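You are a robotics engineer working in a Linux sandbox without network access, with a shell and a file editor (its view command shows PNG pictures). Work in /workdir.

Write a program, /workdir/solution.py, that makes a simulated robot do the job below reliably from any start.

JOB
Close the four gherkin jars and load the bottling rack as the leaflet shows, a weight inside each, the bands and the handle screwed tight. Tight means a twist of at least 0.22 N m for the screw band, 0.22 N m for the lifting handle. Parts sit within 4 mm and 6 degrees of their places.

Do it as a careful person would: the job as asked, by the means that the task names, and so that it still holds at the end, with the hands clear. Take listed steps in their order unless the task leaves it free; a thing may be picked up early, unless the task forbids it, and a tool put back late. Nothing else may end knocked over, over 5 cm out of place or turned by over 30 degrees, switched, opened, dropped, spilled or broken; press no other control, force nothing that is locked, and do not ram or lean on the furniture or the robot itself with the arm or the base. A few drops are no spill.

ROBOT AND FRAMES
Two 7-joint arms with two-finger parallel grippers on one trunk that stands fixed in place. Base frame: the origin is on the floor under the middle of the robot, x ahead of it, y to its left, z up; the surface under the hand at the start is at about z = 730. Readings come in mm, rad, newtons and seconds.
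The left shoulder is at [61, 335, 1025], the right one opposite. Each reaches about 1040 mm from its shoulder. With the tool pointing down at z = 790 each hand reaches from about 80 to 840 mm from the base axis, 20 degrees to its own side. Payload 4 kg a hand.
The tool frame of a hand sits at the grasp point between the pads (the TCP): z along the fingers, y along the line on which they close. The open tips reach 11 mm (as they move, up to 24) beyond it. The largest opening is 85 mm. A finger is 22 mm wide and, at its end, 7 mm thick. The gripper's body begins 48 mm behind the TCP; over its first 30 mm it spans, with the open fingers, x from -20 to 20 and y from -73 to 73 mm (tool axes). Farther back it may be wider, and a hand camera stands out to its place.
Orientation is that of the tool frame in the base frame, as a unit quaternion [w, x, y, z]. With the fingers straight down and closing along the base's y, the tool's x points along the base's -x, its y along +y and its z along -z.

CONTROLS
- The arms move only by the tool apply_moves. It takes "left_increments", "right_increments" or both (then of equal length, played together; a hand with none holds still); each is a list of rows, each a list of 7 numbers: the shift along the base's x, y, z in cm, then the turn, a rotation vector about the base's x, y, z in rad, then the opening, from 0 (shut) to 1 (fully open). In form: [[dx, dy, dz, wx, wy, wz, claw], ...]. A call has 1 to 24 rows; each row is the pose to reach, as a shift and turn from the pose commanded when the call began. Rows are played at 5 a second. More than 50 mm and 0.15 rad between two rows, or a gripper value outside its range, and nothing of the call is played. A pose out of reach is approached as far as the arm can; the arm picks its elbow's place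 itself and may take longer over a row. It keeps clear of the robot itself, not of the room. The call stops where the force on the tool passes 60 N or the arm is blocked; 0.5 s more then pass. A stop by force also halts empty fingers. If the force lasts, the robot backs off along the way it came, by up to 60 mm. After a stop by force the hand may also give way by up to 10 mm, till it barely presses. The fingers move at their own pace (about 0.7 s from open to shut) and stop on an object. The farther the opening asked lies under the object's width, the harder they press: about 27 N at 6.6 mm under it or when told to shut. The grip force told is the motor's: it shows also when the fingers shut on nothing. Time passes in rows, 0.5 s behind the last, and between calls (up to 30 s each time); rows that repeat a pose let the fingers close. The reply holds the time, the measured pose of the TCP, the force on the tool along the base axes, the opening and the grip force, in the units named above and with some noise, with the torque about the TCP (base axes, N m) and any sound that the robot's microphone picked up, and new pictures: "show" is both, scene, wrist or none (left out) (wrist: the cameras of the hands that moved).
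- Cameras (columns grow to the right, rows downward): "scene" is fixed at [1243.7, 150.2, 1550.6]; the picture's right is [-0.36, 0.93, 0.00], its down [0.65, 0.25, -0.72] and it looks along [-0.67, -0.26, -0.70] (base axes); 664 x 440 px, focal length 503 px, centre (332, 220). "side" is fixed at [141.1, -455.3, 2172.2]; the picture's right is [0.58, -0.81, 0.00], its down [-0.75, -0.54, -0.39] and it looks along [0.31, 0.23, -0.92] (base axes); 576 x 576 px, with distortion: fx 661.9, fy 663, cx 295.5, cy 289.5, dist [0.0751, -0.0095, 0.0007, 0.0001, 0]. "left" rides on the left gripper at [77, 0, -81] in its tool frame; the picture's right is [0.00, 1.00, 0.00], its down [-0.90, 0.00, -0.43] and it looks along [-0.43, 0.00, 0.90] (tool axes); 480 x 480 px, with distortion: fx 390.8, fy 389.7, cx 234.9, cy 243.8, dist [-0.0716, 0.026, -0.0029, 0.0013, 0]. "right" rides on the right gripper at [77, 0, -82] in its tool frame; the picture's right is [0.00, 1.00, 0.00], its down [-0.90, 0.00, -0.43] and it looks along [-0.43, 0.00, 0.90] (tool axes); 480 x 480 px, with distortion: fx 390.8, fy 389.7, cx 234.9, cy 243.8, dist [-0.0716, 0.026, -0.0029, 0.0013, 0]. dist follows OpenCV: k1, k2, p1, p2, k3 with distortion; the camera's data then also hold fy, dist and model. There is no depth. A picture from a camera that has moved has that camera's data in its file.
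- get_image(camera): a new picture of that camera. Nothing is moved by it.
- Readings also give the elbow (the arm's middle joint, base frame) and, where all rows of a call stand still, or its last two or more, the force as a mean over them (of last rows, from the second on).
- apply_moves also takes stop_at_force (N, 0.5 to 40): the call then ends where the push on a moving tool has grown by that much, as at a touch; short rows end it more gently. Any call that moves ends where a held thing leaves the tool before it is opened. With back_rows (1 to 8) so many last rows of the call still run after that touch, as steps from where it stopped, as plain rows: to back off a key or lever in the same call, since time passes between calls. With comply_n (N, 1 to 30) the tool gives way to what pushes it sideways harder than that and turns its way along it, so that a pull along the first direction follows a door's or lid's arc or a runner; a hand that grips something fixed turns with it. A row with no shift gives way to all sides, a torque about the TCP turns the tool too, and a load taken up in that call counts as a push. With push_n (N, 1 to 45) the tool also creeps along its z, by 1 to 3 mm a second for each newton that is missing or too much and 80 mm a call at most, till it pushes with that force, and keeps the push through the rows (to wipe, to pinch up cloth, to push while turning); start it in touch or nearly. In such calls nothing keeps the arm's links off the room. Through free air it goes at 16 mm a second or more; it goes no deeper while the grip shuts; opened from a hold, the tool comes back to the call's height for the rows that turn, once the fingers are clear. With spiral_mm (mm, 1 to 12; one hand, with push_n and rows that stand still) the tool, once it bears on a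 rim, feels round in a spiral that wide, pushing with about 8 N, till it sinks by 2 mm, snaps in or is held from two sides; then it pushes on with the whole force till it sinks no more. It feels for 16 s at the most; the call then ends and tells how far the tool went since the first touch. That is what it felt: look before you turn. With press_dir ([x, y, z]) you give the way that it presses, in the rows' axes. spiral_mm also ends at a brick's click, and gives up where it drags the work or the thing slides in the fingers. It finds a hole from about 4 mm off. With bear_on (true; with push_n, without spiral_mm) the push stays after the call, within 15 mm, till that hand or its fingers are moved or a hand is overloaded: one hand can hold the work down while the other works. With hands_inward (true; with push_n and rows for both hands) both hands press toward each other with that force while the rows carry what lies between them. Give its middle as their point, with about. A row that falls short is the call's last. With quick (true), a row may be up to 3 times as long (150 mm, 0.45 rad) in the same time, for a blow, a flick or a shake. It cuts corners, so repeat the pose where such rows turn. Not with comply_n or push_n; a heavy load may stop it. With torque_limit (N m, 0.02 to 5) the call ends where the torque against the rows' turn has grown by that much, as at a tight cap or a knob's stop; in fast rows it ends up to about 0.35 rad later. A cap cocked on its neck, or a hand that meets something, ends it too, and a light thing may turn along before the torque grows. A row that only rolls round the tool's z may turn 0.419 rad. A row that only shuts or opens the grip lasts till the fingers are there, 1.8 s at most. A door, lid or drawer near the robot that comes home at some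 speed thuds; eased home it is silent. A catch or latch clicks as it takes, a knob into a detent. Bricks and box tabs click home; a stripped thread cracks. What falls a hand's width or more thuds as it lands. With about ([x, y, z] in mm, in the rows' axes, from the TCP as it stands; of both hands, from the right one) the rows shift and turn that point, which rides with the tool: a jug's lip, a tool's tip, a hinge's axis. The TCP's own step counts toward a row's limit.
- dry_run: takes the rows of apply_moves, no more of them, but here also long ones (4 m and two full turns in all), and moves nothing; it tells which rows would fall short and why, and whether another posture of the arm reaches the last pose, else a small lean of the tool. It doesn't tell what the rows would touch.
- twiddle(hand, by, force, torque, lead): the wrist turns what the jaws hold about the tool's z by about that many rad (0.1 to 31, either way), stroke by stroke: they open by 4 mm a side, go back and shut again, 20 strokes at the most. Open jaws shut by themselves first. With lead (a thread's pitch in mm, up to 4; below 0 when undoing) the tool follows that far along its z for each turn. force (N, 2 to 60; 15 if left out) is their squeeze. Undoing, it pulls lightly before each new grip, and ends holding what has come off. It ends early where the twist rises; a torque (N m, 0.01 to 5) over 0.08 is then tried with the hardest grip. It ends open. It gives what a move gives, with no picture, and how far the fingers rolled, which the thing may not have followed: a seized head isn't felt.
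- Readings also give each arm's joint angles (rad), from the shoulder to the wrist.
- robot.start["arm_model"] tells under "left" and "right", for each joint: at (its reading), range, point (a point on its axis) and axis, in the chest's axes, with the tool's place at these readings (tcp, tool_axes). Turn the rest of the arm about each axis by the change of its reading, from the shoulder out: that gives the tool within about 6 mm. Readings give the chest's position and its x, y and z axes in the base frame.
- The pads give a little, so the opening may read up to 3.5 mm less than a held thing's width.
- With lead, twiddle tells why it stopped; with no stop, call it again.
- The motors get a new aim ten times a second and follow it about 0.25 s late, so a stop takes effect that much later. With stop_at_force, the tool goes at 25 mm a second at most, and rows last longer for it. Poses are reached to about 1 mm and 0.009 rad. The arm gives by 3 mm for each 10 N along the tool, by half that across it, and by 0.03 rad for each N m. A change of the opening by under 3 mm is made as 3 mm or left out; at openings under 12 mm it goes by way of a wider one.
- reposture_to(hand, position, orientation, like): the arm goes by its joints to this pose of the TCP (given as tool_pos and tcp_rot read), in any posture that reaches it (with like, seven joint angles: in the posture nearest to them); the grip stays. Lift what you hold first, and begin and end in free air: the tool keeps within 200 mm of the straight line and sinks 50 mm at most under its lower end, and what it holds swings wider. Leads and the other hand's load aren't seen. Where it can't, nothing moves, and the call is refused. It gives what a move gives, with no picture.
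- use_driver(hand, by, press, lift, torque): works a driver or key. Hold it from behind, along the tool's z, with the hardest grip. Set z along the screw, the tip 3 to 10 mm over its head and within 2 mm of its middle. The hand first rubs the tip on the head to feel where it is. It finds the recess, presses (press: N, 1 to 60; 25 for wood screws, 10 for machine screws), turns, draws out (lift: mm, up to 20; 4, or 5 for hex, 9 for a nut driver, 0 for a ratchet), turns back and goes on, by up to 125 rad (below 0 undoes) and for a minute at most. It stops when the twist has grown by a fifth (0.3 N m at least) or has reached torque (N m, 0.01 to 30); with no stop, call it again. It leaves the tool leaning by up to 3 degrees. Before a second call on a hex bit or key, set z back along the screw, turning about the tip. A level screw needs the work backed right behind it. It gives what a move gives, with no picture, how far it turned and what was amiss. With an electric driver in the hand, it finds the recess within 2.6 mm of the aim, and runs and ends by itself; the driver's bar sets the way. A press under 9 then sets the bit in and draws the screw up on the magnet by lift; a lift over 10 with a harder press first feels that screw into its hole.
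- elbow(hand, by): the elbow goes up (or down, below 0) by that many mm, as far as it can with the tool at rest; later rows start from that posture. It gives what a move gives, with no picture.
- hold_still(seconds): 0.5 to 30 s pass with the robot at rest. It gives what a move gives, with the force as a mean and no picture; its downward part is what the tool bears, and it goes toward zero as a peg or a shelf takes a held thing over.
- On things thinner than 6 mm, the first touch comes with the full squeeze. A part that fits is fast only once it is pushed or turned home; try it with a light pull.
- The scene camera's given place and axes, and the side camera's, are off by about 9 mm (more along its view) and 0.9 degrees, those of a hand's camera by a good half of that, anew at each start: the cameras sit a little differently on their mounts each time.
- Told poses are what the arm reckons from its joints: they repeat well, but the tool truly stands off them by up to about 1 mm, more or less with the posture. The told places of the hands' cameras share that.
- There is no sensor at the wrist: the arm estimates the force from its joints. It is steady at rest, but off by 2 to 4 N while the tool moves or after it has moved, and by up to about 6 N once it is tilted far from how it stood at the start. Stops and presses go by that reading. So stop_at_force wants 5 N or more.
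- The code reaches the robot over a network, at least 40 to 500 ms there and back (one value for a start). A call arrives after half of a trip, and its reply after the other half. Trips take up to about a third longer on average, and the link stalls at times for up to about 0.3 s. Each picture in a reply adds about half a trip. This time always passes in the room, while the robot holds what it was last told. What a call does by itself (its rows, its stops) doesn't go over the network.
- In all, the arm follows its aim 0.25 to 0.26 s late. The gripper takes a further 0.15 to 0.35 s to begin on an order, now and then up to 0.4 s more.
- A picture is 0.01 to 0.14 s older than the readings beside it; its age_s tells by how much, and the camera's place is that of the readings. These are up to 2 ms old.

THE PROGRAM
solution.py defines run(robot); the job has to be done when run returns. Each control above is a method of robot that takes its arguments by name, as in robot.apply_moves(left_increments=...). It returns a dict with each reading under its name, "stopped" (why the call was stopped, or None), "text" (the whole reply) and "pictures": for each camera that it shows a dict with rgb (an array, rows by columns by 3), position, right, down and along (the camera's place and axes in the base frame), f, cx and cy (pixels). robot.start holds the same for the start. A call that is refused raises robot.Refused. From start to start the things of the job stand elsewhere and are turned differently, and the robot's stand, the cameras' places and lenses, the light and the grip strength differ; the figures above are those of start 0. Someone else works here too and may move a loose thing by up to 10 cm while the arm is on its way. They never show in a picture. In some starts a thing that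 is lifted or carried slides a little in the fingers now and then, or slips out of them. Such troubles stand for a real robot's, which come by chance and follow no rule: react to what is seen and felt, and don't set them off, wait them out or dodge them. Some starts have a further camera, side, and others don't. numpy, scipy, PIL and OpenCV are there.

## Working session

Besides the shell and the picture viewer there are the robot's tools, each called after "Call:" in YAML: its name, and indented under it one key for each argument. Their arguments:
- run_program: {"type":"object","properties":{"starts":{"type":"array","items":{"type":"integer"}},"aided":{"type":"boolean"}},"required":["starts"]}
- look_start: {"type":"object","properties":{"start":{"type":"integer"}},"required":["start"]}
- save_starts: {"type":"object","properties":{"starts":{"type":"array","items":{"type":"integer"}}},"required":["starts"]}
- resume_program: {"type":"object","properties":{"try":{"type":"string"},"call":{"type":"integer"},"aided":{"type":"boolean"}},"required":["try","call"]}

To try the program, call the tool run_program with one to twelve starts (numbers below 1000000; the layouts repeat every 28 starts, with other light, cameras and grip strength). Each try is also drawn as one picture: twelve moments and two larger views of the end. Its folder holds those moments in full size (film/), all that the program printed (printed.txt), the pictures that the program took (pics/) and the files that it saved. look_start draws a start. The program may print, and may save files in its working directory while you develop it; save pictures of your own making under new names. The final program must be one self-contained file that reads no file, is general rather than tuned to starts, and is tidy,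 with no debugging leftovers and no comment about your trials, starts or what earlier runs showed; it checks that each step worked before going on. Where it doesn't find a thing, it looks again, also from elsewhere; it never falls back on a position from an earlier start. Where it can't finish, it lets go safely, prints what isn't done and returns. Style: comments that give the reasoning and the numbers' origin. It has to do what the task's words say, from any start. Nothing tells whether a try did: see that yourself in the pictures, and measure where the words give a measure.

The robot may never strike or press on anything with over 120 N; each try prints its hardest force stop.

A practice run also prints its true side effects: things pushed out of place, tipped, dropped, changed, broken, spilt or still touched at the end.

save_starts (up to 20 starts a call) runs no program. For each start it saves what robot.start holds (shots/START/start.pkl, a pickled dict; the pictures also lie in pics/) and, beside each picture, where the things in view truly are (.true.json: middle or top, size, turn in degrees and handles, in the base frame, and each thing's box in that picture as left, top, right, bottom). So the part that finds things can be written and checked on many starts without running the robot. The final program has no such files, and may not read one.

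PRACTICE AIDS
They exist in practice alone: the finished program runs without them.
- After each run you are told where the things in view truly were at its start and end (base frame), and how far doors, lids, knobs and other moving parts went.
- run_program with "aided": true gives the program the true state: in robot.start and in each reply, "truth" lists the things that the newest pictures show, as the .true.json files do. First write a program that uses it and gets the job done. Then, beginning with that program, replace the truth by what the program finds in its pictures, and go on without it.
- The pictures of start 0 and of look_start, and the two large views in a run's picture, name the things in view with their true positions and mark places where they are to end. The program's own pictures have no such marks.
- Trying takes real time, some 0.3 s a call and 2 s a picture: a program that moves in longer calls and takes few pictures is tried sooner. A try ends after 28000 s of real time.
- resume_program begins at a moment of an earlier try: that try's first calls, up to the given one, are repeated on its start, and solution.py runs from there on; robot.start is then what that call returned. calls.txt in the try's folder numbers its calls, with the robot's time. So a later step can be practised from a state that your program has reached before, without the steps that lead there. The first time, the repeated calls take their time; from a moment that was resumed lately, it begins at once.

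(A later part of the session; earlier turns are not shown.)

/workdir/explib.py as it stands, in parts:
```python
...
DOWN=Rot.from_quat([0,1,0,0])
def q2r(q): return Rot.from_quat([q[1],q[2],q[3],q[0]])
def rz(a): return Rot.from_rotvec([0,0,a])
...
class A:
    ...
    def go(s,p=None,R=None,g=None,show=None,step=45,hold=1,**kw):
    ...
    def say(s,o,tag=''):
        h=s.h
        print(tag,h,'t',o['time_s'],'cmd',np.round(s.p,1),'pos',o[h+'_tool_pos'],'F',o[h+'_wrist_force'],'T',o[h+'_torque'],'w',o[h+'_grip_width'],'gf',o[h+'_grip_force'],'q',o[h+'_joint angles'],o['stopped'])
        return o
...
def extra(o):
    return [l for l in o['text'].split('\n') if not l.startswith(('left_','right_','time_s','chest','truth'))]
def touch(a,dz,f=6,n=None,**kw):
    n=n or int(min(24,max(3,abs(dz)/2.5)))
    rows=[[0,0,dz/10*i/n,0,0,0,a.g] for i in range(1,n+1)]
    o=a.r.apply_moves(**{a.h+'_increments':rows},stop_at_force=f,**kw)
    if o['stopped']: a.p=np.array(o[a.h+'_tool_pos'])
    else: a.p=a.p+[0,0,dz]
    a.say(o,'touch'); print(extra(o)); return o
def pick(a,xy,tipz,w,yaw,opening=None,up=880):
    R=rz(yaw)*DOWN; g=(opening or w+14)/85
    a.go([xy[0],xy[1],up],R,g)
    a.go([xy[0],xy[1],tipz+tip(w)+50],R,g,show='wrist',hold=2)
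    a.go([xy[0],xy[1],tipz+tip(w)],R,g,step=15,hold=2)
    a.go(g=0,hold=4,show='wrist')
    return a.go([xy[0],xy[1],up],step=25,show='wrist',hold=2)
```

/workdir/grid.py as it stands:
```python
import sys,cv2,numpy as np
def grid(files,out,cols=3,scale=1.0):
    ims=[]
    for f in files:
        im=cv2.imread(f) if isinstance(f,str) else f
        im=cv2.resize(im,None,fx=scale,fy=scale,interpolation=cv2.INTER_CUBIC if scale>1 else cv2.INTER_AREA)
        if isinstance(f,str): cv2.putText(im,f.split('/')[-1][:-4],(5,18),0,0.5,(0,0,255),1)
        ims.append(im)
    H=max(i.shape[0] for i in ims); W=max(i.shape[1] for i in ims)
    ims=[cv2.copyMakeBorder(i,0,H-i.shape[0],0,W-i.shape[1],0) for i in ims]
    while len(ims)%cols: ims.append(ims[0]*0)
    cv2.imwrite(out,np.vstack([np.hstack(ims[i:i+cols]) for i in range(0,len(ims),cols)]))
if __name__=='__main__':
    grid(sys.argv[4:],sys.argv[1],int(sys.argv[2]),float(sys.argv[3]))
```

View /tmp/b.png

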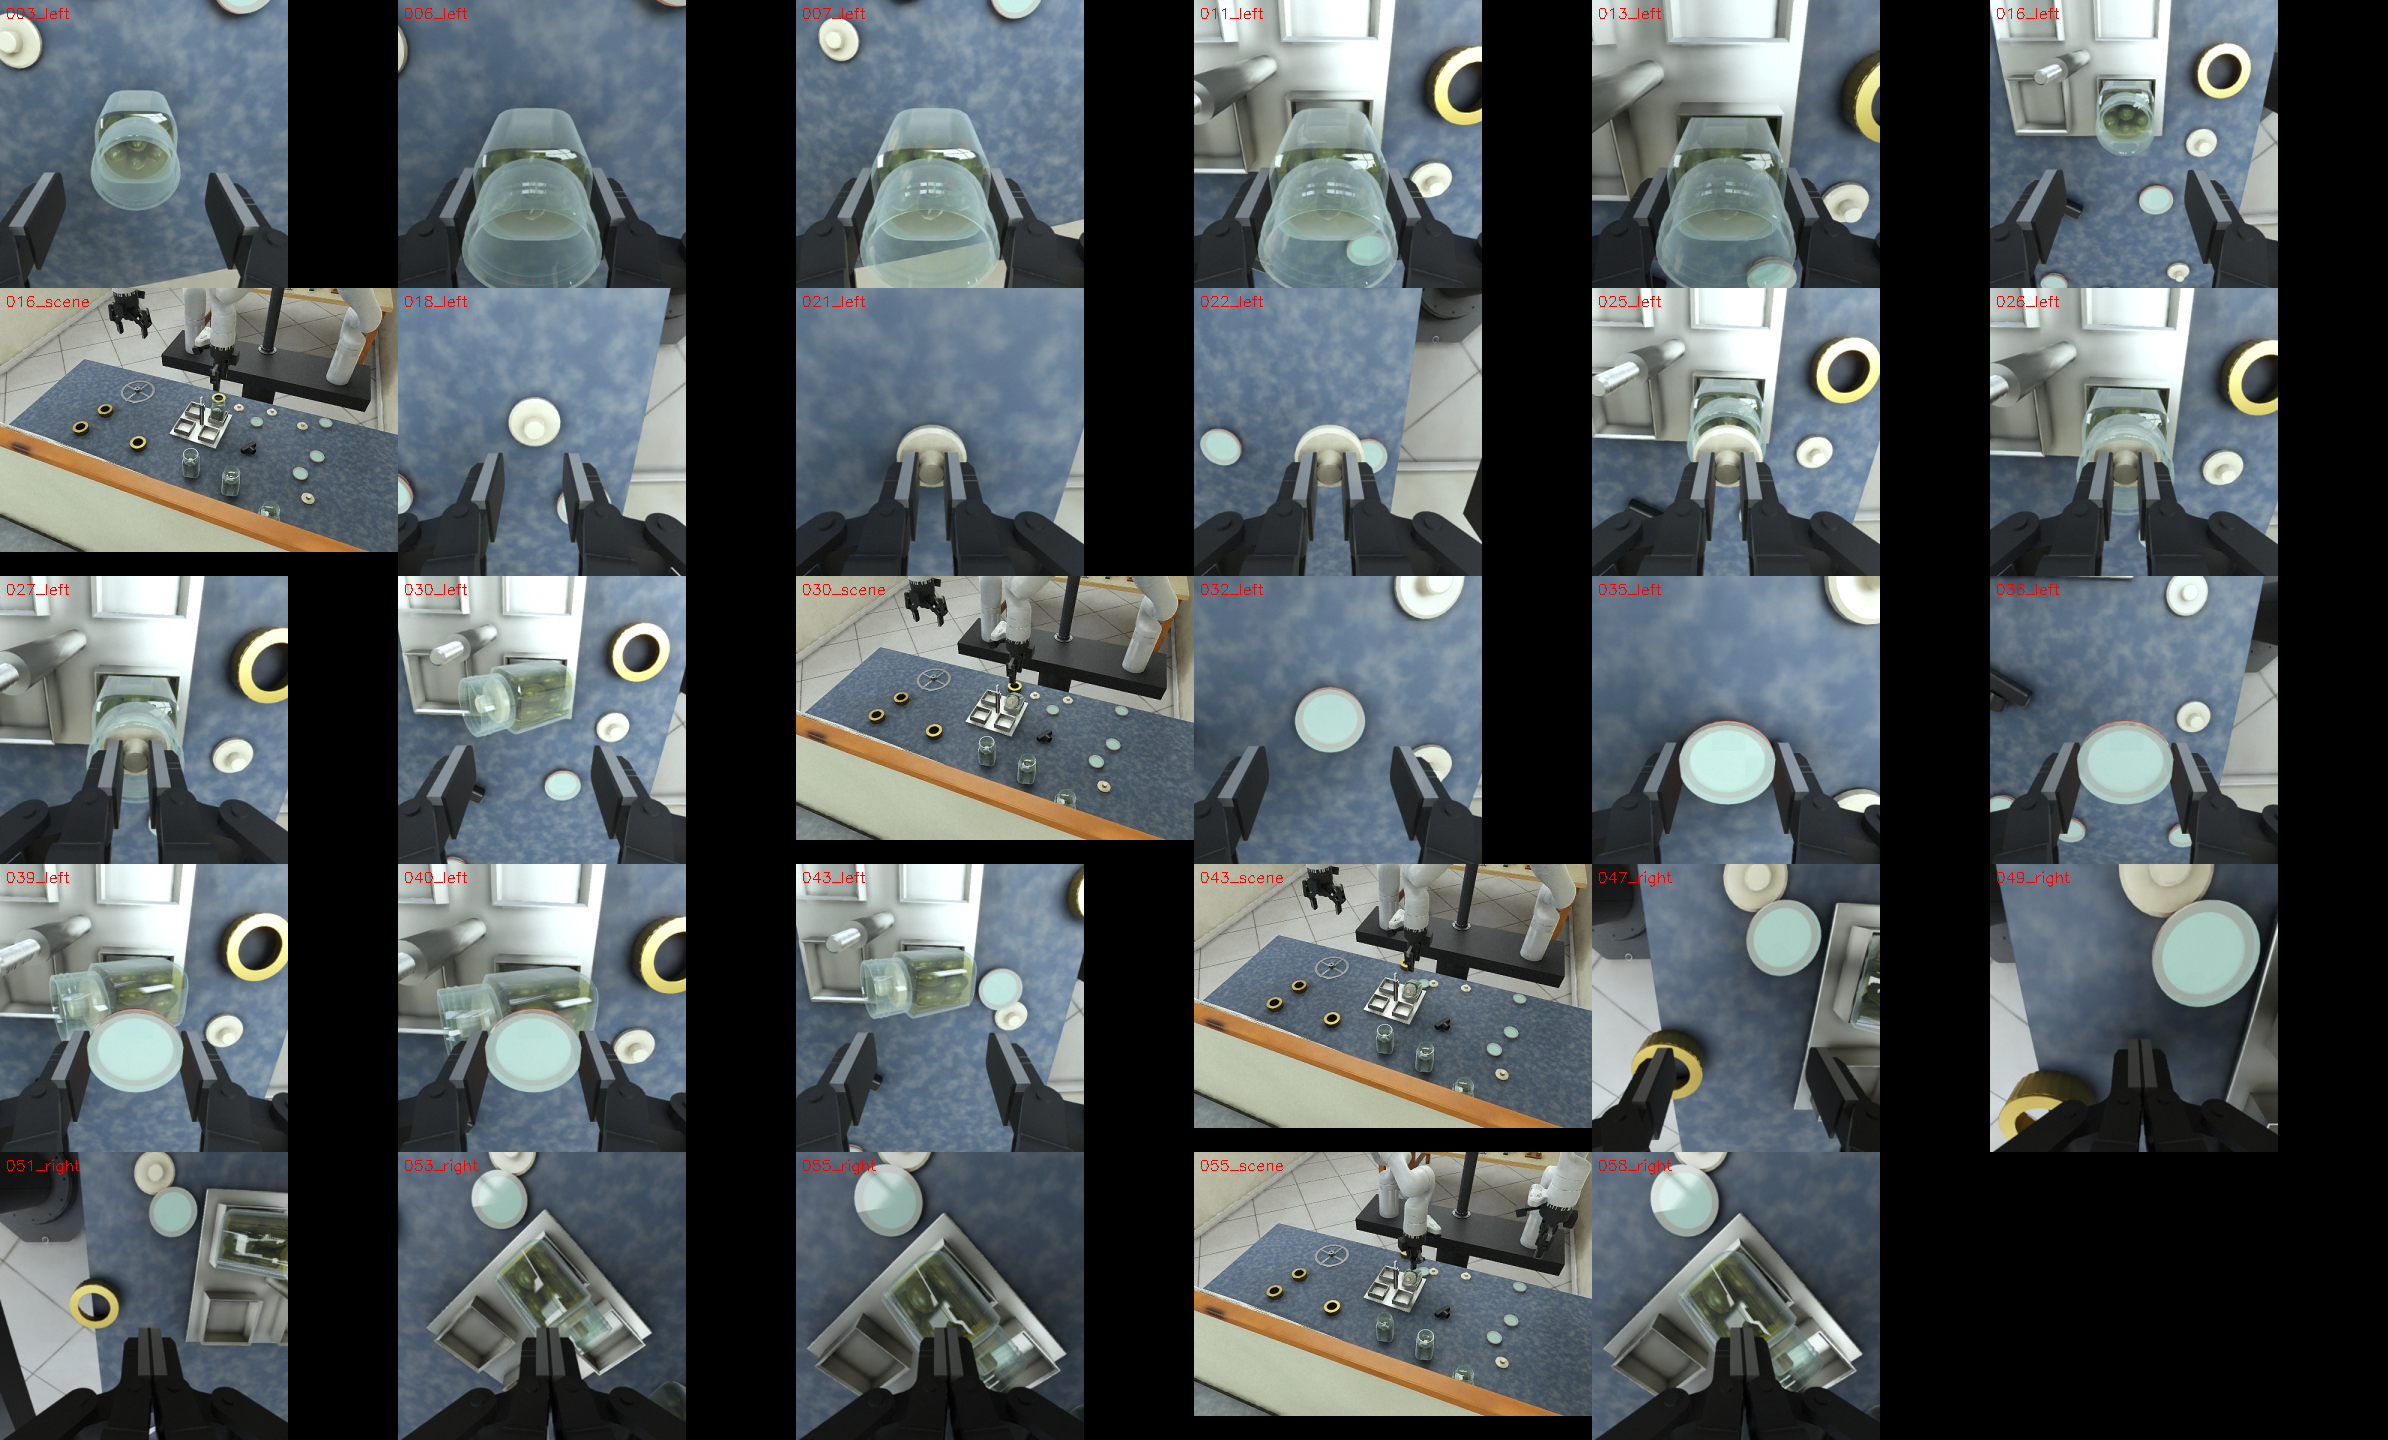

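```bash
cd /workdir; sed -n 10,14p runs/006_start0/calls.txt; cat explib.py > solution.py; cat >> solution.py <<'E'
def run(robot):
    L=A(robot,'left'); R=A(robot,'right')
    ry_=np.radians(-1.6)
    def pk(c,a,b): return np.array(c)+rz(ry_).apply([47*a,47*b,0])[:2]
    PL=pk((519.3,-119.8),-1,1); PR=pk((518.2,-119.4),-1,1)
    print('WEIGHT')
    pick(L,(395,230.3),744.5,14,np.pi/2,30,up=900)
    L.go([*PL,920]); L.go([*PL,730+96+14.5+24+8],show='wrist',hold=2)
    touch(L,846.4-L.p[2],6)
    L.go(g=20/85,hold=3,show='wrist'); L.go([*PL,880],step=10); L.go([*PL,900],g=.7,show='wrist',hold=3)
    print('LID')
    pick(L,(438.2,67.6),735,47,np.pi/2,up=900)
    L.go([*PL,920]); L.go([*PL,730+96+5+21.6+15],show='wrist',hold=2)
    touch(L,-30,8,show='wrist')
    L.go(g=56/85,hold=3); L.go([*PL,900],show='wrist',hold=2)
    L.go([450,300,1000])
    print('BAND')
    pick(R,(690.7,-288.4),741,55,-np.pi/2,up=900)
    R.go([*PR,930],rz(-np.pi/4)*DOWN); R.go([*PR,730+103+11+20+10],show='wrist',hold=2)
    touch(R,-40,8,show='wrist')
    o=robot.hold_still(seconds=1); R.say(o)
    o=robot.twiddle(hand='right',by=1.5,lead=3,torque=0.3); R.say(o); print(extra(o), o['right_tcp_rot'])
    robot.get_image(camera='right')
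E
```

```text
10 20.6 s apply_moves
11 22.4 s apply_moves
12 23.7 s apply_moves
13 26.1 s apply_moves
14 27.5 s apply_moves
```

Call:
resume_program:
  try: "runs/006_start0"
  call: 12

```text
start 0: the program ran to its end; ended at 92 s after 33 calls; force stops 0; side effects: none; picture: runs/007_start0/film.png
truly, at the start (base frame, mm): bottling rack middle [519.0, -120.0, 799.0], turned 88.0 degrees; square gherkin jar middle [624.0, 374.0, 775.0], turned 163.0 degrees; pickle weight middle [395.0, 230.0, 740.0], turned -73.0 degrees; glass lid middle [352.0, 307.0, 736.0], turned 178.0 degrees; square gherkin jar middle [724.0, -77.0, 775.0], turned -79.0 degrees; pickle weight middle [362.0, 110.0, 740.0], turned -123.0 degrees; glass lid middle [524.0, 294.0, 736.0], turned -13.0 degrees; square gherkin jar middle [742.0, 59.0, 775.0], turned -74.0 degrees; pickle weight middle [382.0, -16.0, 740.0], turned -157.0 degrees; glass lid middle [438.0, 68.0, 736.0], turned 91.0 degrees; square gherkin jar middle [817.0, 188.0, 775.0], turned 109.0 degrees; pickle weight middle [693.0, 287.0, 740.0], turned -150.0 degrees; glass lid middle [614.0, 252.0, 736.0], turned -89.0 degrees; hold-down ring middle [432.0, -439.0, 739.0], turned 166.0 degrees; screw band middle [372.0, -103.0, 741.0], turned -4.0 degrees; screw band middle [692.0, -289.0, 741.0], turned 37.0 degrees
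truly, at the end (base frame, mm): bottling rack middle [519.0, -120.0, 799.0], turned 88.0 degrees; square gherkin jar middle [473.0, -71.0, 782.0], turned 171.0 degrees; pickle weight middle [473.0, -72.0, 809.0], turned -83.0 degrees; glass lid middle [352.0, 307.0, 736.0], turned 178.0 degrees; square gherkin jar middle [724.0, -77.0, 775.0], turned -79.0 degrees; pickle weight middle [362.0, 110.0, 740.0], turned -123.0 degrees; glass lid middle [524.0, 294.0, 736.0], turned -13.0 degrees; square gherkin jar middle [742.0, 59.0, 775.0], turned -74.0 degrees; pickle weight middle [382.0, -16.0, 740.0], turned -157.0 degrees; glass lid middle [473.0, -71.0, 827.0], turned 84.0 degrees; square gherkin jar middle [817.0, 188.0, 775.0], turned 109.0 degrees; pickle weight middle [693.0, 287.0, 740.0], turned -150.0 degrees; glass lid middle [614.0, 252.0, 736.0], turned -89.0 degrees; hold-down ring middle [432.0, -439.0, 739.0], turned 166.0 degrees; screw band middle [372.0, -103.0, 741.0], turned -4.0 degrees; screw band middle [473.0, -71.0, 829.0], turned 4.0 degrees
.759, -0.112, 1.213, 0.089, 1.18, 0.738] None
 left t 65.0 cmd [ 450.  300. 1000.] pos [449.5, 300.1, 999.8] F [-1.6, 1.6, -0.2] T [-0.23, -0.26, 0.03] w 56.0 gf 0.1 q [0.016, 0.248, -0.079, 1.728, 0.026, 1.168, 1.466] None
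BAND
 right t 68.2 cmd [ 690.7 -288.4  900. ] pos [691.0, -288.2, 900.1] F [-0.7, 0.9, 1.6] T [-0.02, -0.11, -0.18] w 69.1 gf 0.1 q [-0.206, 1.009, -0.775, 0.908, 0.644, 1.424, 1.185] None
 right t 69.6 cmd [ 690.7 -288.4  811.1] pos [690.4, -288.7, 811.2] F [-0.2, 1.2, 1.0] T [-0.25, -0.01, 0.0] w 69.1 gf 0.0 q [-0.215, 1.096, -0.726, 1.026, 0.679, 1.236, 1.141] None
 right t 71.4 cmd [ 690.7 -288.4  761.1] pos [690.9, -288.5, 761.0] F [0.4, -0.1, 1.2] T [0.01, 0.01, -0.14] w 69.1 gf 0.1 q [-0.209, 1.157, -0.693, 1.054, 0.702, 1.145, 1.124] None
 right t 73.5 cmd [ 690.7 -288.4  761.1] pos [691.0, -288.5, 761.4] F [0.6, 0.1, 1.4] T [-0.01, 0.04, -0.14] w 54.4 gf 26.4 q [-0.209, 1.157, -0.693, 1.054, 0.702, 1.145, 1.124] None
 right t 75.7 cmd [ 690.7 -288.4  900. ] pos [690.2, -288.6, 900.2] F [-0.4, -0.2, 0.8] T [-0.15, -0.16, -0.16] w 54.4 gf 27.1 q [-0.202, 1.004, -0.757, 0.913, 0.63, 1.415, 1.19] None
 right t 78.0 cmd [472.5 -71.1 930. ] pos [472.1, -71.1, 930.1] F [0.2, -1.1, 1.5] T [0.11, -0.14, -0.08] w 54.4 gf 26.8 q [-0.009, 0.75, -1.019, 1.518, 0.658, 1.246, 1.253] None
 right t 79.3 cmd [472.5 -71.1 874. ] pos [472.4, -71.0, 874.2] F [-0.6, 0.3, 2.0] T [0.02, -0.17, -0.09] w 54.4 gf 26.6 q [0.016, 0.815, -0.958, 1.597, 0.723, 1.119, 1.203] None
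touch right t 82.7 cmd [472.8 -70.3 849. ] pos [472.8, -70.3, 849.0] F [-0.2, -0.4, 1.8] T [-0.01, -0.2, -0.19] w 53.1 gf 23.3 q [0.031, 0.845, -0.923, 1.625, 0.754, 1.061, 1.176] stopped in row 14 (right hand): the force on the tool changed by as much as was asked; the commanded pose now lies on the row's line, as far along as the tool got
["right joints allow a turn about the tool's z of: [5.76, -2.094]", "stopped in row 14 (right hand): the force on the tool changed by as much as was asked; the commanded pose now lies on the row's line, as far along as the tool got"]
 right t 84.3 cmd [472.8 -70.3 849. ] pos [472.2, -71.3, 849.2] F [0.0, 1.2, 0.9] T [-0.08, -0.14, -0.16] w 53.1 gf 23.3 q [0.028, 0.845, -0.925, 1.63, 0.754, 1.061, 1.178] None
 right t 91.7 cmd [472.8 -70.3 849. ] pos [472.8, -71.0, 848.2] F [-1.1, 1.4, 1.4] T [-0.23, -0.27, 0.0] w 66.6 gf 0.1 q [0.295, 0.684, -0.422, 1.635, 0.342, 0.897, 0.007] None
['fingers rolled: 1.501', 'strokes: 2'] [0.002, 0.91, 0.416, 0.0]
```

```bash
cd /workdir; P=$(ls -d runs/007*); python3 grid.py /tmp/b.png 6 0.66 $(ls $P/pics/*t.png | tail -n 18); head -24 $P/printed.txt | sed 's/ q \[.*\] / /' | cut -c1-200
```

```text
WEIGHT
 left t 26.0 cmd [395.  230.3 900. ] pos [394.5, 229.9, 899.7] F [0.5, 0.2, -1.6] T [-0.12, 0.15, -0.07] w 30.4 gf 0.1 None
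 left t 27.4 cmd [395.  230.3 819. ] pos [394.5, 230.4, 818.6] F [-0.3, 0.2, 0.0] T [-0.02, -0.03, -0.02] w 30.4 gf 0.0 None
 left t 29.1 cmd [395.  230.3 769. ] pos [394.7, 229.7, 768.5] F [-1.0, -0.3, 1.0] T [0.0, -0.09, -0.04] w 30.4 gf 0.0 None
 left t 31.1 cmd [395.  230.3 769. ] pos [394.7, 229.7, 768.6] F [-0.9, -0.2, 1.2] T [-0.01, -0.1, -0.03] w 14.1 gf 26.6 None
 left t 33.3 cmd [395.  230.3 900. ] pos [394.9, 229.9, 900.2] F [-0.3, -0.3, -2.4] T [0.01, 0.02, 0.15] w 14.1 gf 27.1 None
 left t 35.7 cmd [473.6 -71.5 920. ] pos [473.4, -72.2, 919.8] F [-0.2, 0.0, 0.1] T [0.01, 0.1, -0.03] w 14.1 gf 26.7 None
 left t 37.0 cmd [473.6 -71.5 872.5] pos [473.3, -71.7, 871.7] F [-0.5, -1.3, 0.3] T [0.22, -0.13, 0.07] w 14.1 gf 26.4 None
touch left t 39.6 cmd [473.6 -71.5 846.4] pos [473.6, -71.2, 846.1] F [-1.5, -0.1, -1.3] T [-0.03, -0.4, 0.03] w 14.1 gf 26.5 None
["left joints allow a turn about the tool's z of: [2.793, -4.538]"]
 left t 41.4 cmd [473.6 -71.5 846.4] pos [474.0, -72.1, 846.1] F [-1.6, -0.5, -1.5] T [0.08, -0.35, 0.02] w 20.5 gf 0.0 None
 left t 43.0 cmd [473.6 -71.5 880. ] pos [473.9, -72.3, 880.0] F [-0.8, -0.4, -2.5] T [0.02, -0.04, -0.02] w 20.5 gf 0.1 None
 left t 44.4 cmd [473.6 -71.5 900. ] pos [473.1, -71.5, 899.5] F [-1.8, -1.2, -0.3] T [0.1, -0.22, 0.02] w 59.5 gf 0.1 None
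LID
 left t 46.0 cmd [438.2  67.6 900. ] pos [438.0, 67.7, 900.1] F [-0.4, -0.6, -0.8] T [0.01, -0.03, 0.04] w 59.5 gf 0.2 None
 left t 47.5 cmd [438.2  67.6 806.6] pos [437.9, 67.8, 805.8] F [0.1, 0.4, 1.1] T [-0.13, 0.05, 0.0] w 59.5 gf 0.1 None
 left t 49.4 cmd [438.2  67.6 756.6] pos [438.4, 67.5, 755.7] F [-1.5, 1.1, 0.2] T [-0.18, -0.21, 0.0] w 59.5 gf 0.1 None
 left t 51.3 cmd [438.2  67.6 756.6] pos [438.4, 67.5, 755.9] F [-1.4, 1.2, 0.2] T [-0.21, -0.21, -0.04] w 46.4 gf 27.2 None
 left t 53.5 cmd [438.2  67.6 900. ] pos [437.9, 67.4, 899.6] F [-1.2, -0.1, -1.7] T [0.0, -0.13, -0.07] w 46.4 gf 26.6 None
 left t 55.1 cmd [473.6 -71.5 920. ] pos [473.2, -72.1, 919.4] F [-2.3, 0.5, -0.5] T [-0.07, -0.37, -0.05] w 46.4 gf 26.2 None
 left t 56.5 cmd [473.6 -71.5 867.6] pos [473.4, -71.2, 866.9] F [-0.1, -0.4, -0.6] T [-0.01, -0.1, -0.03] w 46.4 gf 26.8 None
touch left t 59.2 cmd [474.2 -71.6 848.5] pos [474.2, -71.6, 848.5] F [-0.6, -0.8, 1.2] T [0.09, -0.03, 0.08] w 46.4 gf 26.7 stopped in row 11 (left hand): the force on the tool changed by as much as 
["left joints allow a turn about the tool's z of: [2.793, -4.363]", "stopped in row 11 (left hand): the force on the tool changed by as much as was asked; the commanded pose now lies on the row's line
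 left t 61.1 cmd [474.2 -71.6 848.5] pos [474.2, -71.6, 848.5] F [-0.6, -1.0, 0.5] T [0.1, -0.02, 0.09] w 56.3 gf 0.0 None
```

View /tmp/b.png

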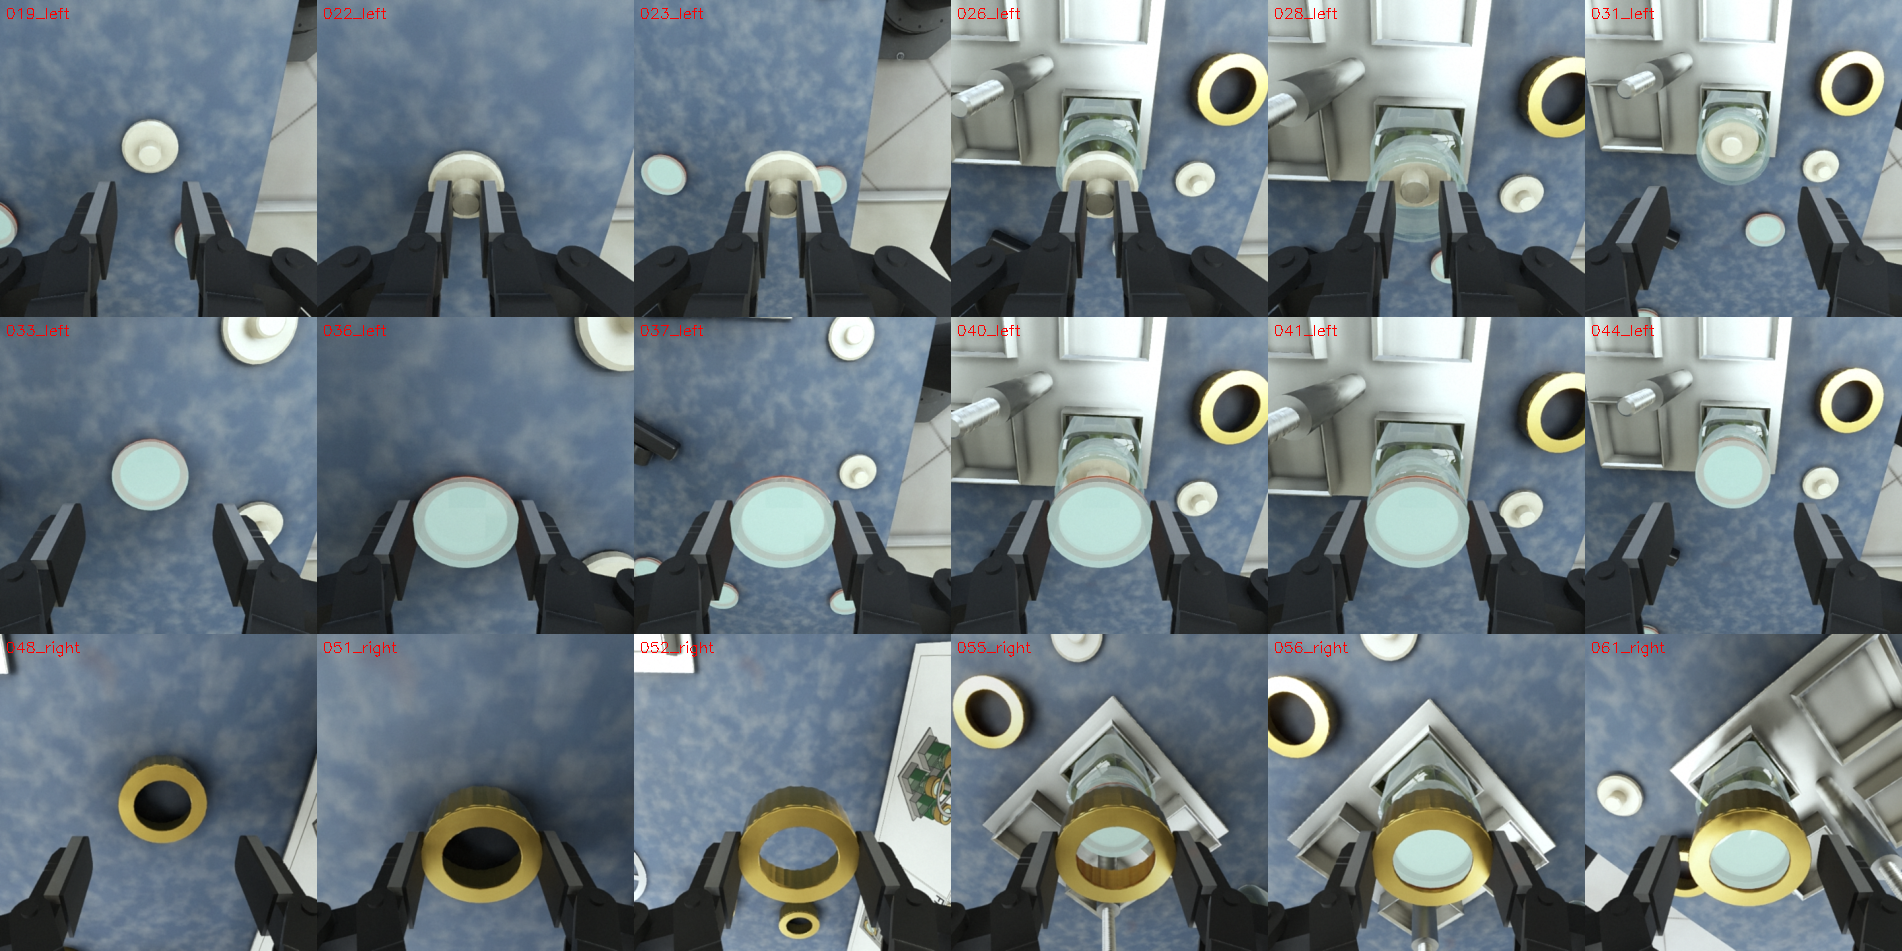

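```bash
cd /workdir; tail -3 runs/007_start0/calls.txt; cat >> explib.py <<'E'
def yawof(o,h):
    m=q2r(o[h+'_tcp_rot']).as_matrix(); return np.degrees(np.arctan2(-m[0,1],m[1,1]))
def brief(a,o,tag):
    h=a.h; print(tag,'t',o['time_s'],'z',o[h+'_tool_pos'],'yaw %.1f'%yawof(o,h),'F',o[h+'_wrist_force'],'Tz',o[h+'_torque'][2],'w',o[h+'_grip_width'],o[h+'_grip_force'],[e[:150] for e in extra(o)])
def turn(a,ang,per,dz=0,pre=0,g=None,**kw):
    g=a.g if g is None else g
    n=max(1,int(np.ceil(abs(ang)/per)))
    rows=[[0,0,0,0,0,0,g]]*pre+[[0,0,dz/10*i/n,0,0,ang*i/n,g] for i in range(1,n+1)]
    o=a.r.apply_moves(**{a.h+'_increments':rows},**kw); a.g=g
    if o['stopped']: a.R=q2r(o[a.h+'_tcp_rot']); a.p=np.array(o[a.h+'_tool_pos'])
    else: a.R=rz(ang)*a.R; a.p=a.p+[0,0,dz]
    brief(a,o,'turn'); return o
E
cat explib.py > solution.py; cat >> solution.py <<'E'
def run(robot):
    R=A(robot,'right')
    R.p[:2]=[472.5,-71.1]
    done=False
    for k in range(7):
        turn(R,np.radians(15-yawof(R.r.hold_still(seconds=.5),'right')),.4,pre=1,g=63/85)
        robot.get_image(camera='right')
        turn(R,0,1,g=0)
        o=turn(R,-2.2,.1,dz=-1,torque_limit=.25)
        if o['stopped']: break
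    brief(R,robot.hold_still(seconds=1),'hold')
    for k in range(10):
        turn(R,-.025,.1)
    turn(R,0,1,g=63/85,show='wrist')
    R.go(R.p+[0,0,60],show='wrist')
E
```

```text
43 84.3 s hold_still
44 91.7 s twiddle
45 91.7 s get_image
```

Call:
resume_program:
  try: "runs/007_start0"
  call: 44

```text
start 0: the program ran to its end; ended at 123 s after 23 calls; force stops 0; side effects: none; picture: runs/008_start0/film.png
truly, at the start (base frame, mm): bottling rack middle [519.0, -120.0, 799.0], turned 88.0 degrees; square gherkin jar middle [624.0, 374.0, 775.0], turned 163.0 degrees; pickle weight middle [395.0, 230.0, 740.0], turned -73.0 degrees; glass lid middle [352.0, 307.0, 736.0], turned 178.0 degrees; square gherkin jar middle [724.0, -77.0, 775.0], turned -79.0 degrees; pickle weight middle [362.0, 110.0, 740.0], turned -123.0 degrees; glass lid middle [524.0, 294.0, 736.0], turned -13.0 degrees; square gherkin jar middle [742.0, 59.0, 775.0], turned -74.0 degrees; pickle weight middle [382.0, -16.0, 740.0], turned -157.0 degrees; glass lid middle [438.0, 68.0, 736.0], turned 91.0 degrees; square gherkin jar middle [817.0, 188.0, 775.0], turned 109.0 degrees; pickle weight middle [693.0, 287.0, 740.0], turned -150.0 degrees; glass lid middle [614.0, 252.0, 736.0], turned -89.0 degrees; hold-down ring middle [432.0, -439.0, 739.0], turned 166.0 degrees; screw band middle [372.0, -103.0, 741.0], turned -4.0 degrees; screw band middle [692.0, -289.0, 741.0], turned 37.0 degrees
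truly, at the end (base frame, mm): bottling rack middle [519.0, -120.0, 799.0], turned 88.0 degrees; square gherkin jar middle [473.0, -71.0, 782.0], turned 170.0 degrees; pickle weight middle [473.0, -72.0, 809.0], turned -83.0 degrees; glass lid middle [352.0, 307.0, 736.0], turned 178.0 degrees; square gherkin jar middle [724.0, -77.0, 775.0], turned -79.0 degrees; pickle weight middle [362.0, 110.0, 740.0], turned -123.0 degrees; glass lid middle [524.0, 294.0, 736.0], turned -13.0 degrees; square gherkin jar middle [742.0, 59.0, 775.0], turned -74.0 degrees; pickle weight middle [382.0, -16.0, 740.0], turned -157.0 degrees; glass lid middle [473.0, -71.0, 827.0], turned 84.0 degrees; square gherkin jar middle [817.0, 188.0, 775.0], turned 109.0 degrees; pickle weight middle [693.0, 287.0, 740.0], turned -150.0 degrees; glass lid middle [614.0, 252.0, 736.0], turned -89.0 degrees; hold-down ring middle [432.0, -439.0, 739.0], turned 166.0 degrees; screw band middle [372.0, -103.0, 741.0], turned -4.0 degrees; screw band middle [473.0, -71.0, 827.0], turned -148.0 degrees
0.2, 0.4, 1.5] Tz -0.21 w 63.4 0.1 ["right joints allow a turn about the tool's z of: [6.283, -1.222]"]
turn t 110.4 z [473.6, -71.1, 846.9] yaw 15.1 F [0.2, 0.2, 1.7] Tz -0.26 w 53.8 26.7 ["right joints allow a turn about the tool's z of: [6.283, -1.222]"]
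turn t 111.8 z [473.5, -71.1, 846.8] yaw 2.5 F [-0.3, 1.3, 1.8] Tz -0.05 w 53.1 26.1 ["right joints allow a turn about the tool's z of: [6.283, -1.396]", 'stopped in row 3 (right hand): the torque grew by the amount asked; the commanded pose is now the measured one']
hold t 113.4 z [473.6, -71.1, 846.8] yaw 2.5 F [-0.3, 1.5, 1.7] Tz -0.04 w 53.1 25.8 []
turn t 114.1 z [473.6, -71.2, 846.8] yaw 1.3 F [0.1, 0.7, 1.8] Tz -0.05 w 53.1 26.1 ["right joints allow a turn about the tool's z of: [6.283, -1.396]"]
turn t 114.9 z [473.6, -71.3, 846.8] yaw -0.2 F [0.1, 0.4, 2.1] Tz -0.13 w 53.1 26.4 ["right joints allow a turn about the tool's z of: [6.283, -1.396]"]
turn t 115.7 z [473.6, -71.3, 846.7] yaw -1.7 F [-0.4, 0.4, 2.0] Tz -0.03 w 53.1 25.6 ["right joints allow a turn about the tool's z of: [6.283, -1.396]"]
turn t 116.4 z [473.6, -71.3, 846.7] yaw -3.0 F [-1.0, 0.4, 1.5] Tz 0.03 w 53.1 25.4 ["right joints allow a turn about the tool's z of: [6.283, -1.396]"]
turn t 117.2 z [473.6, -71.3, 846.7] yaw -4.4 F [-1.4, 0.0, 1.4] Tz -0.08 w 53.1 25.6 ["right joints allow a turn about the tool's z of: [6.283, -1.571]"]
turn t 117.9 z [473.6, -71.4, 846.7] yaw -5.7 F [-1.6, -0.3, 0.9] Tz -0.04 w 53.1 26.1 ["right joints allow a turn about the tool's z of: [6.283, -1.571]"]
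turn t 118.7 z [473.6, -71.4, 846.7] yaw -7.3 F [-1.1, -0.2, 1.0] Tz 0.07 w 53.1 25.6 ["right joints allow a turn about the tool's z of: [6.283, -1.571]"]
turn t 119.5 z [473.6, -71.4, 846.7] yaw -8.8 F [-0.8, -0.4, 1.2] Tz 0.01 w 53.1 25.7 ["right joints allow a turn about the tool's z of: [6.283, -1.571]"]
turn t 120.2 z [473.6, -71.4, 846.6] yaw -10.3 F [-0.5, -0.6, 1.3] Tz 0.01 w 53.1 26.1 ["right joints allow a turn about the tool's z of: [6.283, -1.571]"]
turn t 121.0 z [473.5, -71.4, 846.6] yaw -11.6 F [-0.2, -1.0, 0.7] Tz 0.07 w 53.1 25.9 ["right joints allow a turn about the tool's z of: [6.283, -1.571]"]
turn t 122.2 z [473.5, -71.4, 846.6] yaw -11.6 F [-0.4, -0.6, 0.8] Tz 0.04 w 63.7 0.1 ["right joints allow a turn about the tool's z of: [6.283, -1.571]"]
 right t 123.4 cmd [473.5 -71.1 906.8] pos [473.8, -70.8, 906.7] F [-0.4, 0.8, -0.3] T [-0.17, -0.02, -0.04] w 63.7 gf 0.1 q [-0.103, 1.004, -1.384, 1.548, 0.991, 1.424, 1.592] None
```

```bash
cd /workdir; P=$(ls -d runs/008*); cat $P/printed.txt | sed 's/"right joints allow[^"]*"//' | cut -c1-250
```

```text
turn t 95.6 z [473.8, -71.1, 848.7] yaw 15.2 F [0.1, 0.3, 1.5] Tz -0.19 w 63.7 0.0 []
turn t 97.4 z [473.2, -71.0, 848.4] yaw 15.1 F [1.1, 0.0, 1.1] Tz -0.15 w 54.1 26.8 []
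turn t 104.4 z [473.1, -71.3, 847.2] yaw -111.0 F [-2.3, -0.4, 1.5] Tz 0.02 w 54.1 27.2 []
turn t 108.6 z [472.8, -70.4, 846.7] yaw 15.3 F [-0.2, 0.4, 1.5] Tz -0.21 w 63.4 0.1 []
turn t 110.4 z [473.6, -71.1, 846.9] yaw 15.1 F [0.2, 0.2, 1.7] Tz -0.26 w 53.8 26.7 []
turn t 111.8 z [473.5, -71.1, 846.8] yaw 2.5 F [-0.3, 1.3, 1.8] Tz -0.05 w 53.1 26.1 [, 'stopped in row 3 (right hand): the torque grew by the amount asked; the commanded pose is now the measured one']
hold t 113.4 z [473.6, -71.1, 846.8] yaw 2.5 F [-0.3, 1.5, 1.7] Tz -0.04 w 53.1 25.8 []
turn t 114.1 z [473.6, -71.2, 846.8] yaw 1.3 F [0.1, 0.7, 1.8] Tz -0.05 w 53.1 26.1 []
turn t 114.9 z [473.6, -71.3, 846.8] yaw -0.2 F [0.1, 0.4, 2.1] Tz -0.13 w 53.1 26.4 []
turn t 115.7 z [473.6, -71.3, 846.7] yaw -1.7 F [-0.4, 0.4, 2.0] Tz -0.03 w 53.1 25.6 []
turn t 116.4 z [473.6, -71.3, 846.7] yaw -3.0 F [-1.0, 0.4, 1.5] Tz 0.03 w 53.1 25.4 []
turn t 117.2 z [473.6, -71.3, 846.7] yaw -4.4 F [-1.4, 0.0, 1.4] Tz -0.08 w 53.1 25.6 []
turn t 117.9 z [473.6, -71.4, 846.7] yaw -5.7 F [-1.6, -0.3, 0.9] Tz -0.04 w 53.1 26.1 []
turn t 118.7 z [473.6, -71.4, 846.7] yaw -7.3 F [-1.1, -0.2, 1.0] Tz 0.07 w 53.1 25.6 []
turn t 119.5 z [473.6, -71.4, 846.7] yaw -8.8 F [-0.8, -0.4, 1.2] Tz 0.01 w 53.1 25.7 []
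turn t 120.2 z [473.6, -71.4, 846.6] yaw -10.3 F [-0.5, -0.6, 1.3] Tz 0.01 w 53.1 26.1 []
turn t 121.0 z [473.5, -71.4, 846.6] yaw -11.6 F [-0.2, -1.0, 0.7] Tz 0.07 w 53.1 25.9 []
turn t 122.2 z [473.5, -71.4, 846.6] yaw -11.6 F [-0.4, -0.6, 0.8] Tz 0.04 w 63.7 0.1 []
 right t 123.4 cmd [473.5 -71.1 906.8] pos [473.8, -70.8, 906.7] F [-0.4, 0.8, -0.3] T [-0.17, -0.02, -0.04] w 63.7 gf 0.1 q [-0.103, 1.004, -1.384, 1.548, 0.991, 1.424, 1.592] None
```

```bash
cd /workdir; tail -3 runs/008_start0/calls.txt; sed -i "s/if not l.startswith(('left_','right_','time_s','chest','truth'))/if not l.startswith(('left_','right_','time_s','chest','truth','left joints','right joints'))/" explib.py; cat explib.py > solution.py; cat >> solution.py <<'E'
def run(robot):
    R=A(robot,'right')
    R.p[:2]=[472.5,-71.1]
    o=robot.start
    for k in range(7):
        turn(R,np.radians(15-yawof(o,'right')),.4,pre=1,g=63/85)
        turn(R,0,1,g=0)
        o=turn(R,-2.2,.1,dz=-1,torque_limit=.45)
        if o['stopped']: break
    brief(R,robot.hold_still(seconds=1),'hold')
    for k in range(12):
        o=turn(R,-.025,.1)
        if o['right_torque'][2]>1: break
    turn(R,0,1,g=63/85,show='wrist')
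    R.go(R.p+[0,0,60],show='wrist')
E
```

```text
65 121.0 s apply_moves
66 122.2 s apply_moves
67 123.4 s apply_moves
```

Call:
resume_program:
  try: "runs/008_start0"
  call: 66

```text
start 0: the program ran to its end; ended at 165 s after 24 calls; force stops 0; side effects: none; picture: runs/009_start0/film.png
truly, at the start (base frame, mm): bottling rack middle [519.0, -120.0, 799.0], turned 88.0 degrees; square gherkin jar middle [624.0, 374.0, 775.0], turned 163.0 degrees; pickle weight middle [395.0, 230.0, 740.0], turned -73.0 degrees; glass lid middle [352.0, 307.0, 736.0], turned 178.0 degrees; square gherkin jar middle [724.0, -77.0, 775.0], turned -79.0 degrees; pickle weight middle [362.0, 110.0, 740.0], turned -123.0 degrees; glass lid middle [524.0, 294.0, 736.0], turned -13.0 degrees; square gherkin jar middle [742.0, 59.0, 775.0], turned -74.0 degrees; pickle weight middle [382.0, -16.0, 740.0], turned -157.0 degrees; glass lid middle [438.0, 68.0, 736.0], turned 91.0 degrees; square gherkin jar middle [817.0, 188.0, 775.0], turned 109.0 degrees; pickle weight middle [693.0, 287.0, 740.0], turned -150.0 degrees; glass lid middle [614.0, 252.0, 736.0], turned -89.0 degrees; hold-down ring middle [432.0, -439.0, 739.0], turned 166.0 degrees; screw band middle [372.0, -103.0, 741.0], turned -4.0 degrees; screw band middle [692.0, -289.0, 741.0], turned 37.0 degrees
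truly, at the end (base frame, mm): bottling rack middle [519.0, -120.0, 799.0], turned 88.0 degrees; square gherkin jar middle [473.0, -71.0, 782.0], turned 170.0 degrees; glass lid middle [352.0, 307.0, 736.0], turned 178.0 degrees; square gherkin jar middle [724.0, -77.0, 775.0], turned -79.0 degrees; pickle weight middle [362.0, 110.0, 740.0], turned -123.0 degrees; glass lid middle [524.0, 294.0, 736.0], turned -13.0 degrees; square gherkin jar middle [742.0, 59.0, 775.0], turned -74.0 degrees; pickle weight middle [382.0, -16.0, 740.0], turned -157.0 degrees; glass lid middle [473.0, -72.0, 827.0], turned 83.0 degrees; square gherkin jar middle [817.0, 188.0, 775.0], turned 109.0 degrees; pickle weight middle [693.0, 287.0, 740.0], turned -150.0 degrees; glass lid middle [614.0, 252.0, 736.0], turned -89.0 degrees; hold-down ring middle [432.0, -439.0, 739.0], turned 166.0 degrees; screw band middle [372.0, -103.0, 741.0], turned -4.0 degrees; screw band middle [473.0, -71.0, 824.0], turned -110.0 degrees; screw band middle [702.0, -521.0, 741.0], turned 95.0 degrees
turn t 123.5 z [474.1, -71.5, 847.2] yaw 15.1 F [-0.9, 0.2, 0.5] Tz -0.12 w 63.7 0.1 []
turn t 125.2 z [473.9, -71.1, 847.0] yaw 15.1 F [-0.9, 0.8, 0.3] Tz -0.05 w 53.8 27.1 []
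turn t 130.1 z [473.3, -71.5, 845.9] yaw -111.0 F [-1.1, -0.7, 2.1] Tz -0.1 w 53.8 25.9 []
turn t 133.5 z [473.8, -71.5, 846.2] yaw 14.8 F [-0.6, 0.4, 0.2] Tz -0.18 w 63.7 0.0 []
turn t 135.1 z [473.9, -70.9, 846.5] yaw 15.1 F [-0.6, 0.3, 3.1] Tz -0.3 w 54.1 26.7 []
turn t 143.3 z [473.1, -71.6, 845.0] yaw -111.0 F [-2.3, -1.9, 2.5] Tz -0.15 w 53.1 24.6 []
turn t 146.8 z [473.6, -71.1, 844.9] yaw 14.9 F [0.7, 1.2, 1.1] Tz -0.19 w 63.7 0.1 []
turn t 148.4 z [473.6, -71.3, 845.1] yaw 14.9 F [0.6, 1.0, 1.1] Tz -0.16 w 54.4 26.2 []
turn t 152.0 z [473.1, -71.2, 844.3] yaw -63.8 F [-0.8, -0.6, 0.6] Tz -0.1 w 54.1 26.2 ['stopped in row 16 (right hand): the torque grew by the amount asked; the commanded pose is now the measured one']
hold t 153.6 z [472.8, -71.4, 844.3] yaw -63.8 F [-0.7, -0.4, 0.5] Tz -0.1 w 54.1 25.9 []
turn t 154.3 z [472.7, -71.5, 844.3] yaw -65.3 F [-0.7, -1.4, -0.1] Tz -0.18 w 54.1 26.4 []
turn t 155.1 z [472.7, -71.4, 844.3] yaw -66.5 F [-0.5, -1.1, 0.1] Tz -0.16 w 54.1 26.3 []
turn t 155.9 z [472.6, -71.5, 844.3] yaw -68.0 F [-0.6, -0.4, 0.3] Tz 0.0 w 54.1 26.2 []
turn t 156.6 z [472.7, -71.5, 844.4] yaw -68.5 F [-0.3, -1.2, 0.3] Tz 0.56 w 54.1 25.9 []
turn t 157.4 z [472.6, -71.1, 844.3] yaw -69.6 F [0.0, -0.4, 0.5] Tz 0.58 w 54.1 26.3 []
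turn t 158.2 z [472.8, -71.8, 844.3] yaw -71.2 F [0.1, 0.5, 0.5] Tz 0.49 w 54.4 27.5 []
turn t 158.9 z [472.8, -72.0, 844.2] yaw -72.8 F [0.6, 0.3, 0.5] Tz 0.69 w 54.4 26.8 []
turn t 159.7 z [472.8, -71.8, 844.2] yaw -74.2 F [0.6, 0.5, 0.4] Tz 0.57 w 54.7 27.3 []
turn t 160.4 z [472.7, -71.7, 844.1] yaw -75.9 F [0.0, 0.5, 0.1] Tz 0.37 w 54.7 26.5 []
turn t 161.2 z [472.7, -71.7, 844.1] yaw -77.2 F [-0.1, 0.5, 0.4] Tz 0.28 w 54.7 27.0 []
turn t 162.0 z [472.7, -71.7, 844.1] yaw -78.6 F [-0.1, 1.4, 1.5] Tz 0.24 w 54.7 27.0 []
turn t 162.8 z [472.7, -71.7, 844.0] yaw -80.2 F [0.6, 1.5, 1.9] Tz 0.34 w 54.7 26.3 []
turn t 163.9 z [472.8, -71.6, 845.2] yaw -80.7 F [0.9, 1.3, 0.4] Tz -0.17 w 63.4 0.0 []
 right t 165.1 cmd [473.1 -71.2 904.3] pos [472.9, -71.7, 904.9] F [-0.7, 1.2, 1.2] T [-0.35, -0.05, -0.19] w 63.4 gf 0.0 q [-0.091, 0.951, -1.3, 1.553, 0.929, 1.361, 0.428] None
```

```bash
cd /workdir; P=$(ls -d runs/009*); head -12 $P/printed.txt | cut -c1-200
```

```text
turn t 123.5 z [474.1, -71.5, 847.2] yaw 15.1 F [-0.9, 0.2, 0.5] Tz -0.12 w 63.7 0.1 []
turn t 125.2 z [473.9, -71.1, 847.0] yaw 15.1 F [-0.9, 0.8, 0.3] Tz -0.05 w 53.8 27.1 []
turn t 130.1 z [473.3, -71.5, 845.9] yaw -111.0 F [-1.1, -0.7, 2.1] Tz -0.1 w 53.8 25.9 []
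turn t 133.5 z [473.8, -71.5, 846.2] yaw 14.8 F [-0.6, 0.4, 0.2] Tz -0.18 w 63.7 0.0 []
turn t 135.1 z [473.9, -70.9, 846.5] yaw 15.1 F [-0.6, 0.3, 3.1] Tz -0.3 w 54.1 26.7 []
turn t 143.3 z [473.1, -71.6, 845.0] yaw -111.0 F [-2.3, -1.9, 2.5] Tz -0.15 w 53.1 24.6 []
turn t 146.8 z [473.6, -71.1, 844.9] yaw 14.9 F [0.7, 1.2, 1.1] Tz -0.19 w 63.7 0.1 []
turn t 148.4 z [473.6, -71.3, 845.1] yaw 14.9 F [0.6, 1.0, 1.1] Tz -0.16 w 54.4 26.2 []
turn t 152.0 z [473.1, -71.2, 844.3] yaw -63.8 F [-0.8, -0.6, 0.6] Tz -0.1 w 54.1 26.2 ['stopped in row 16 (right hand): the torque grew by the amount asked; the commanded pose is now the measured one
hold t 153.6 z [472.8, -71.4, 844.3] yaw -63.8 F [-0.7, -0.4, 0.5] Tz -0.1 w 54.1 25.9 []
turn t 154.3 z [472.7, -71.5, 844.3] yaw -65.3 F [-0.7, -1.4, -0.1] Tz -0.18 w 54.1 26.4 []
turn t 155.1 z [472.7, -71.4, 844.3] yaw -66.5 F [-0.5, -1.1, 0.1] Tz -0.16 w 54.1 26.3 []
```

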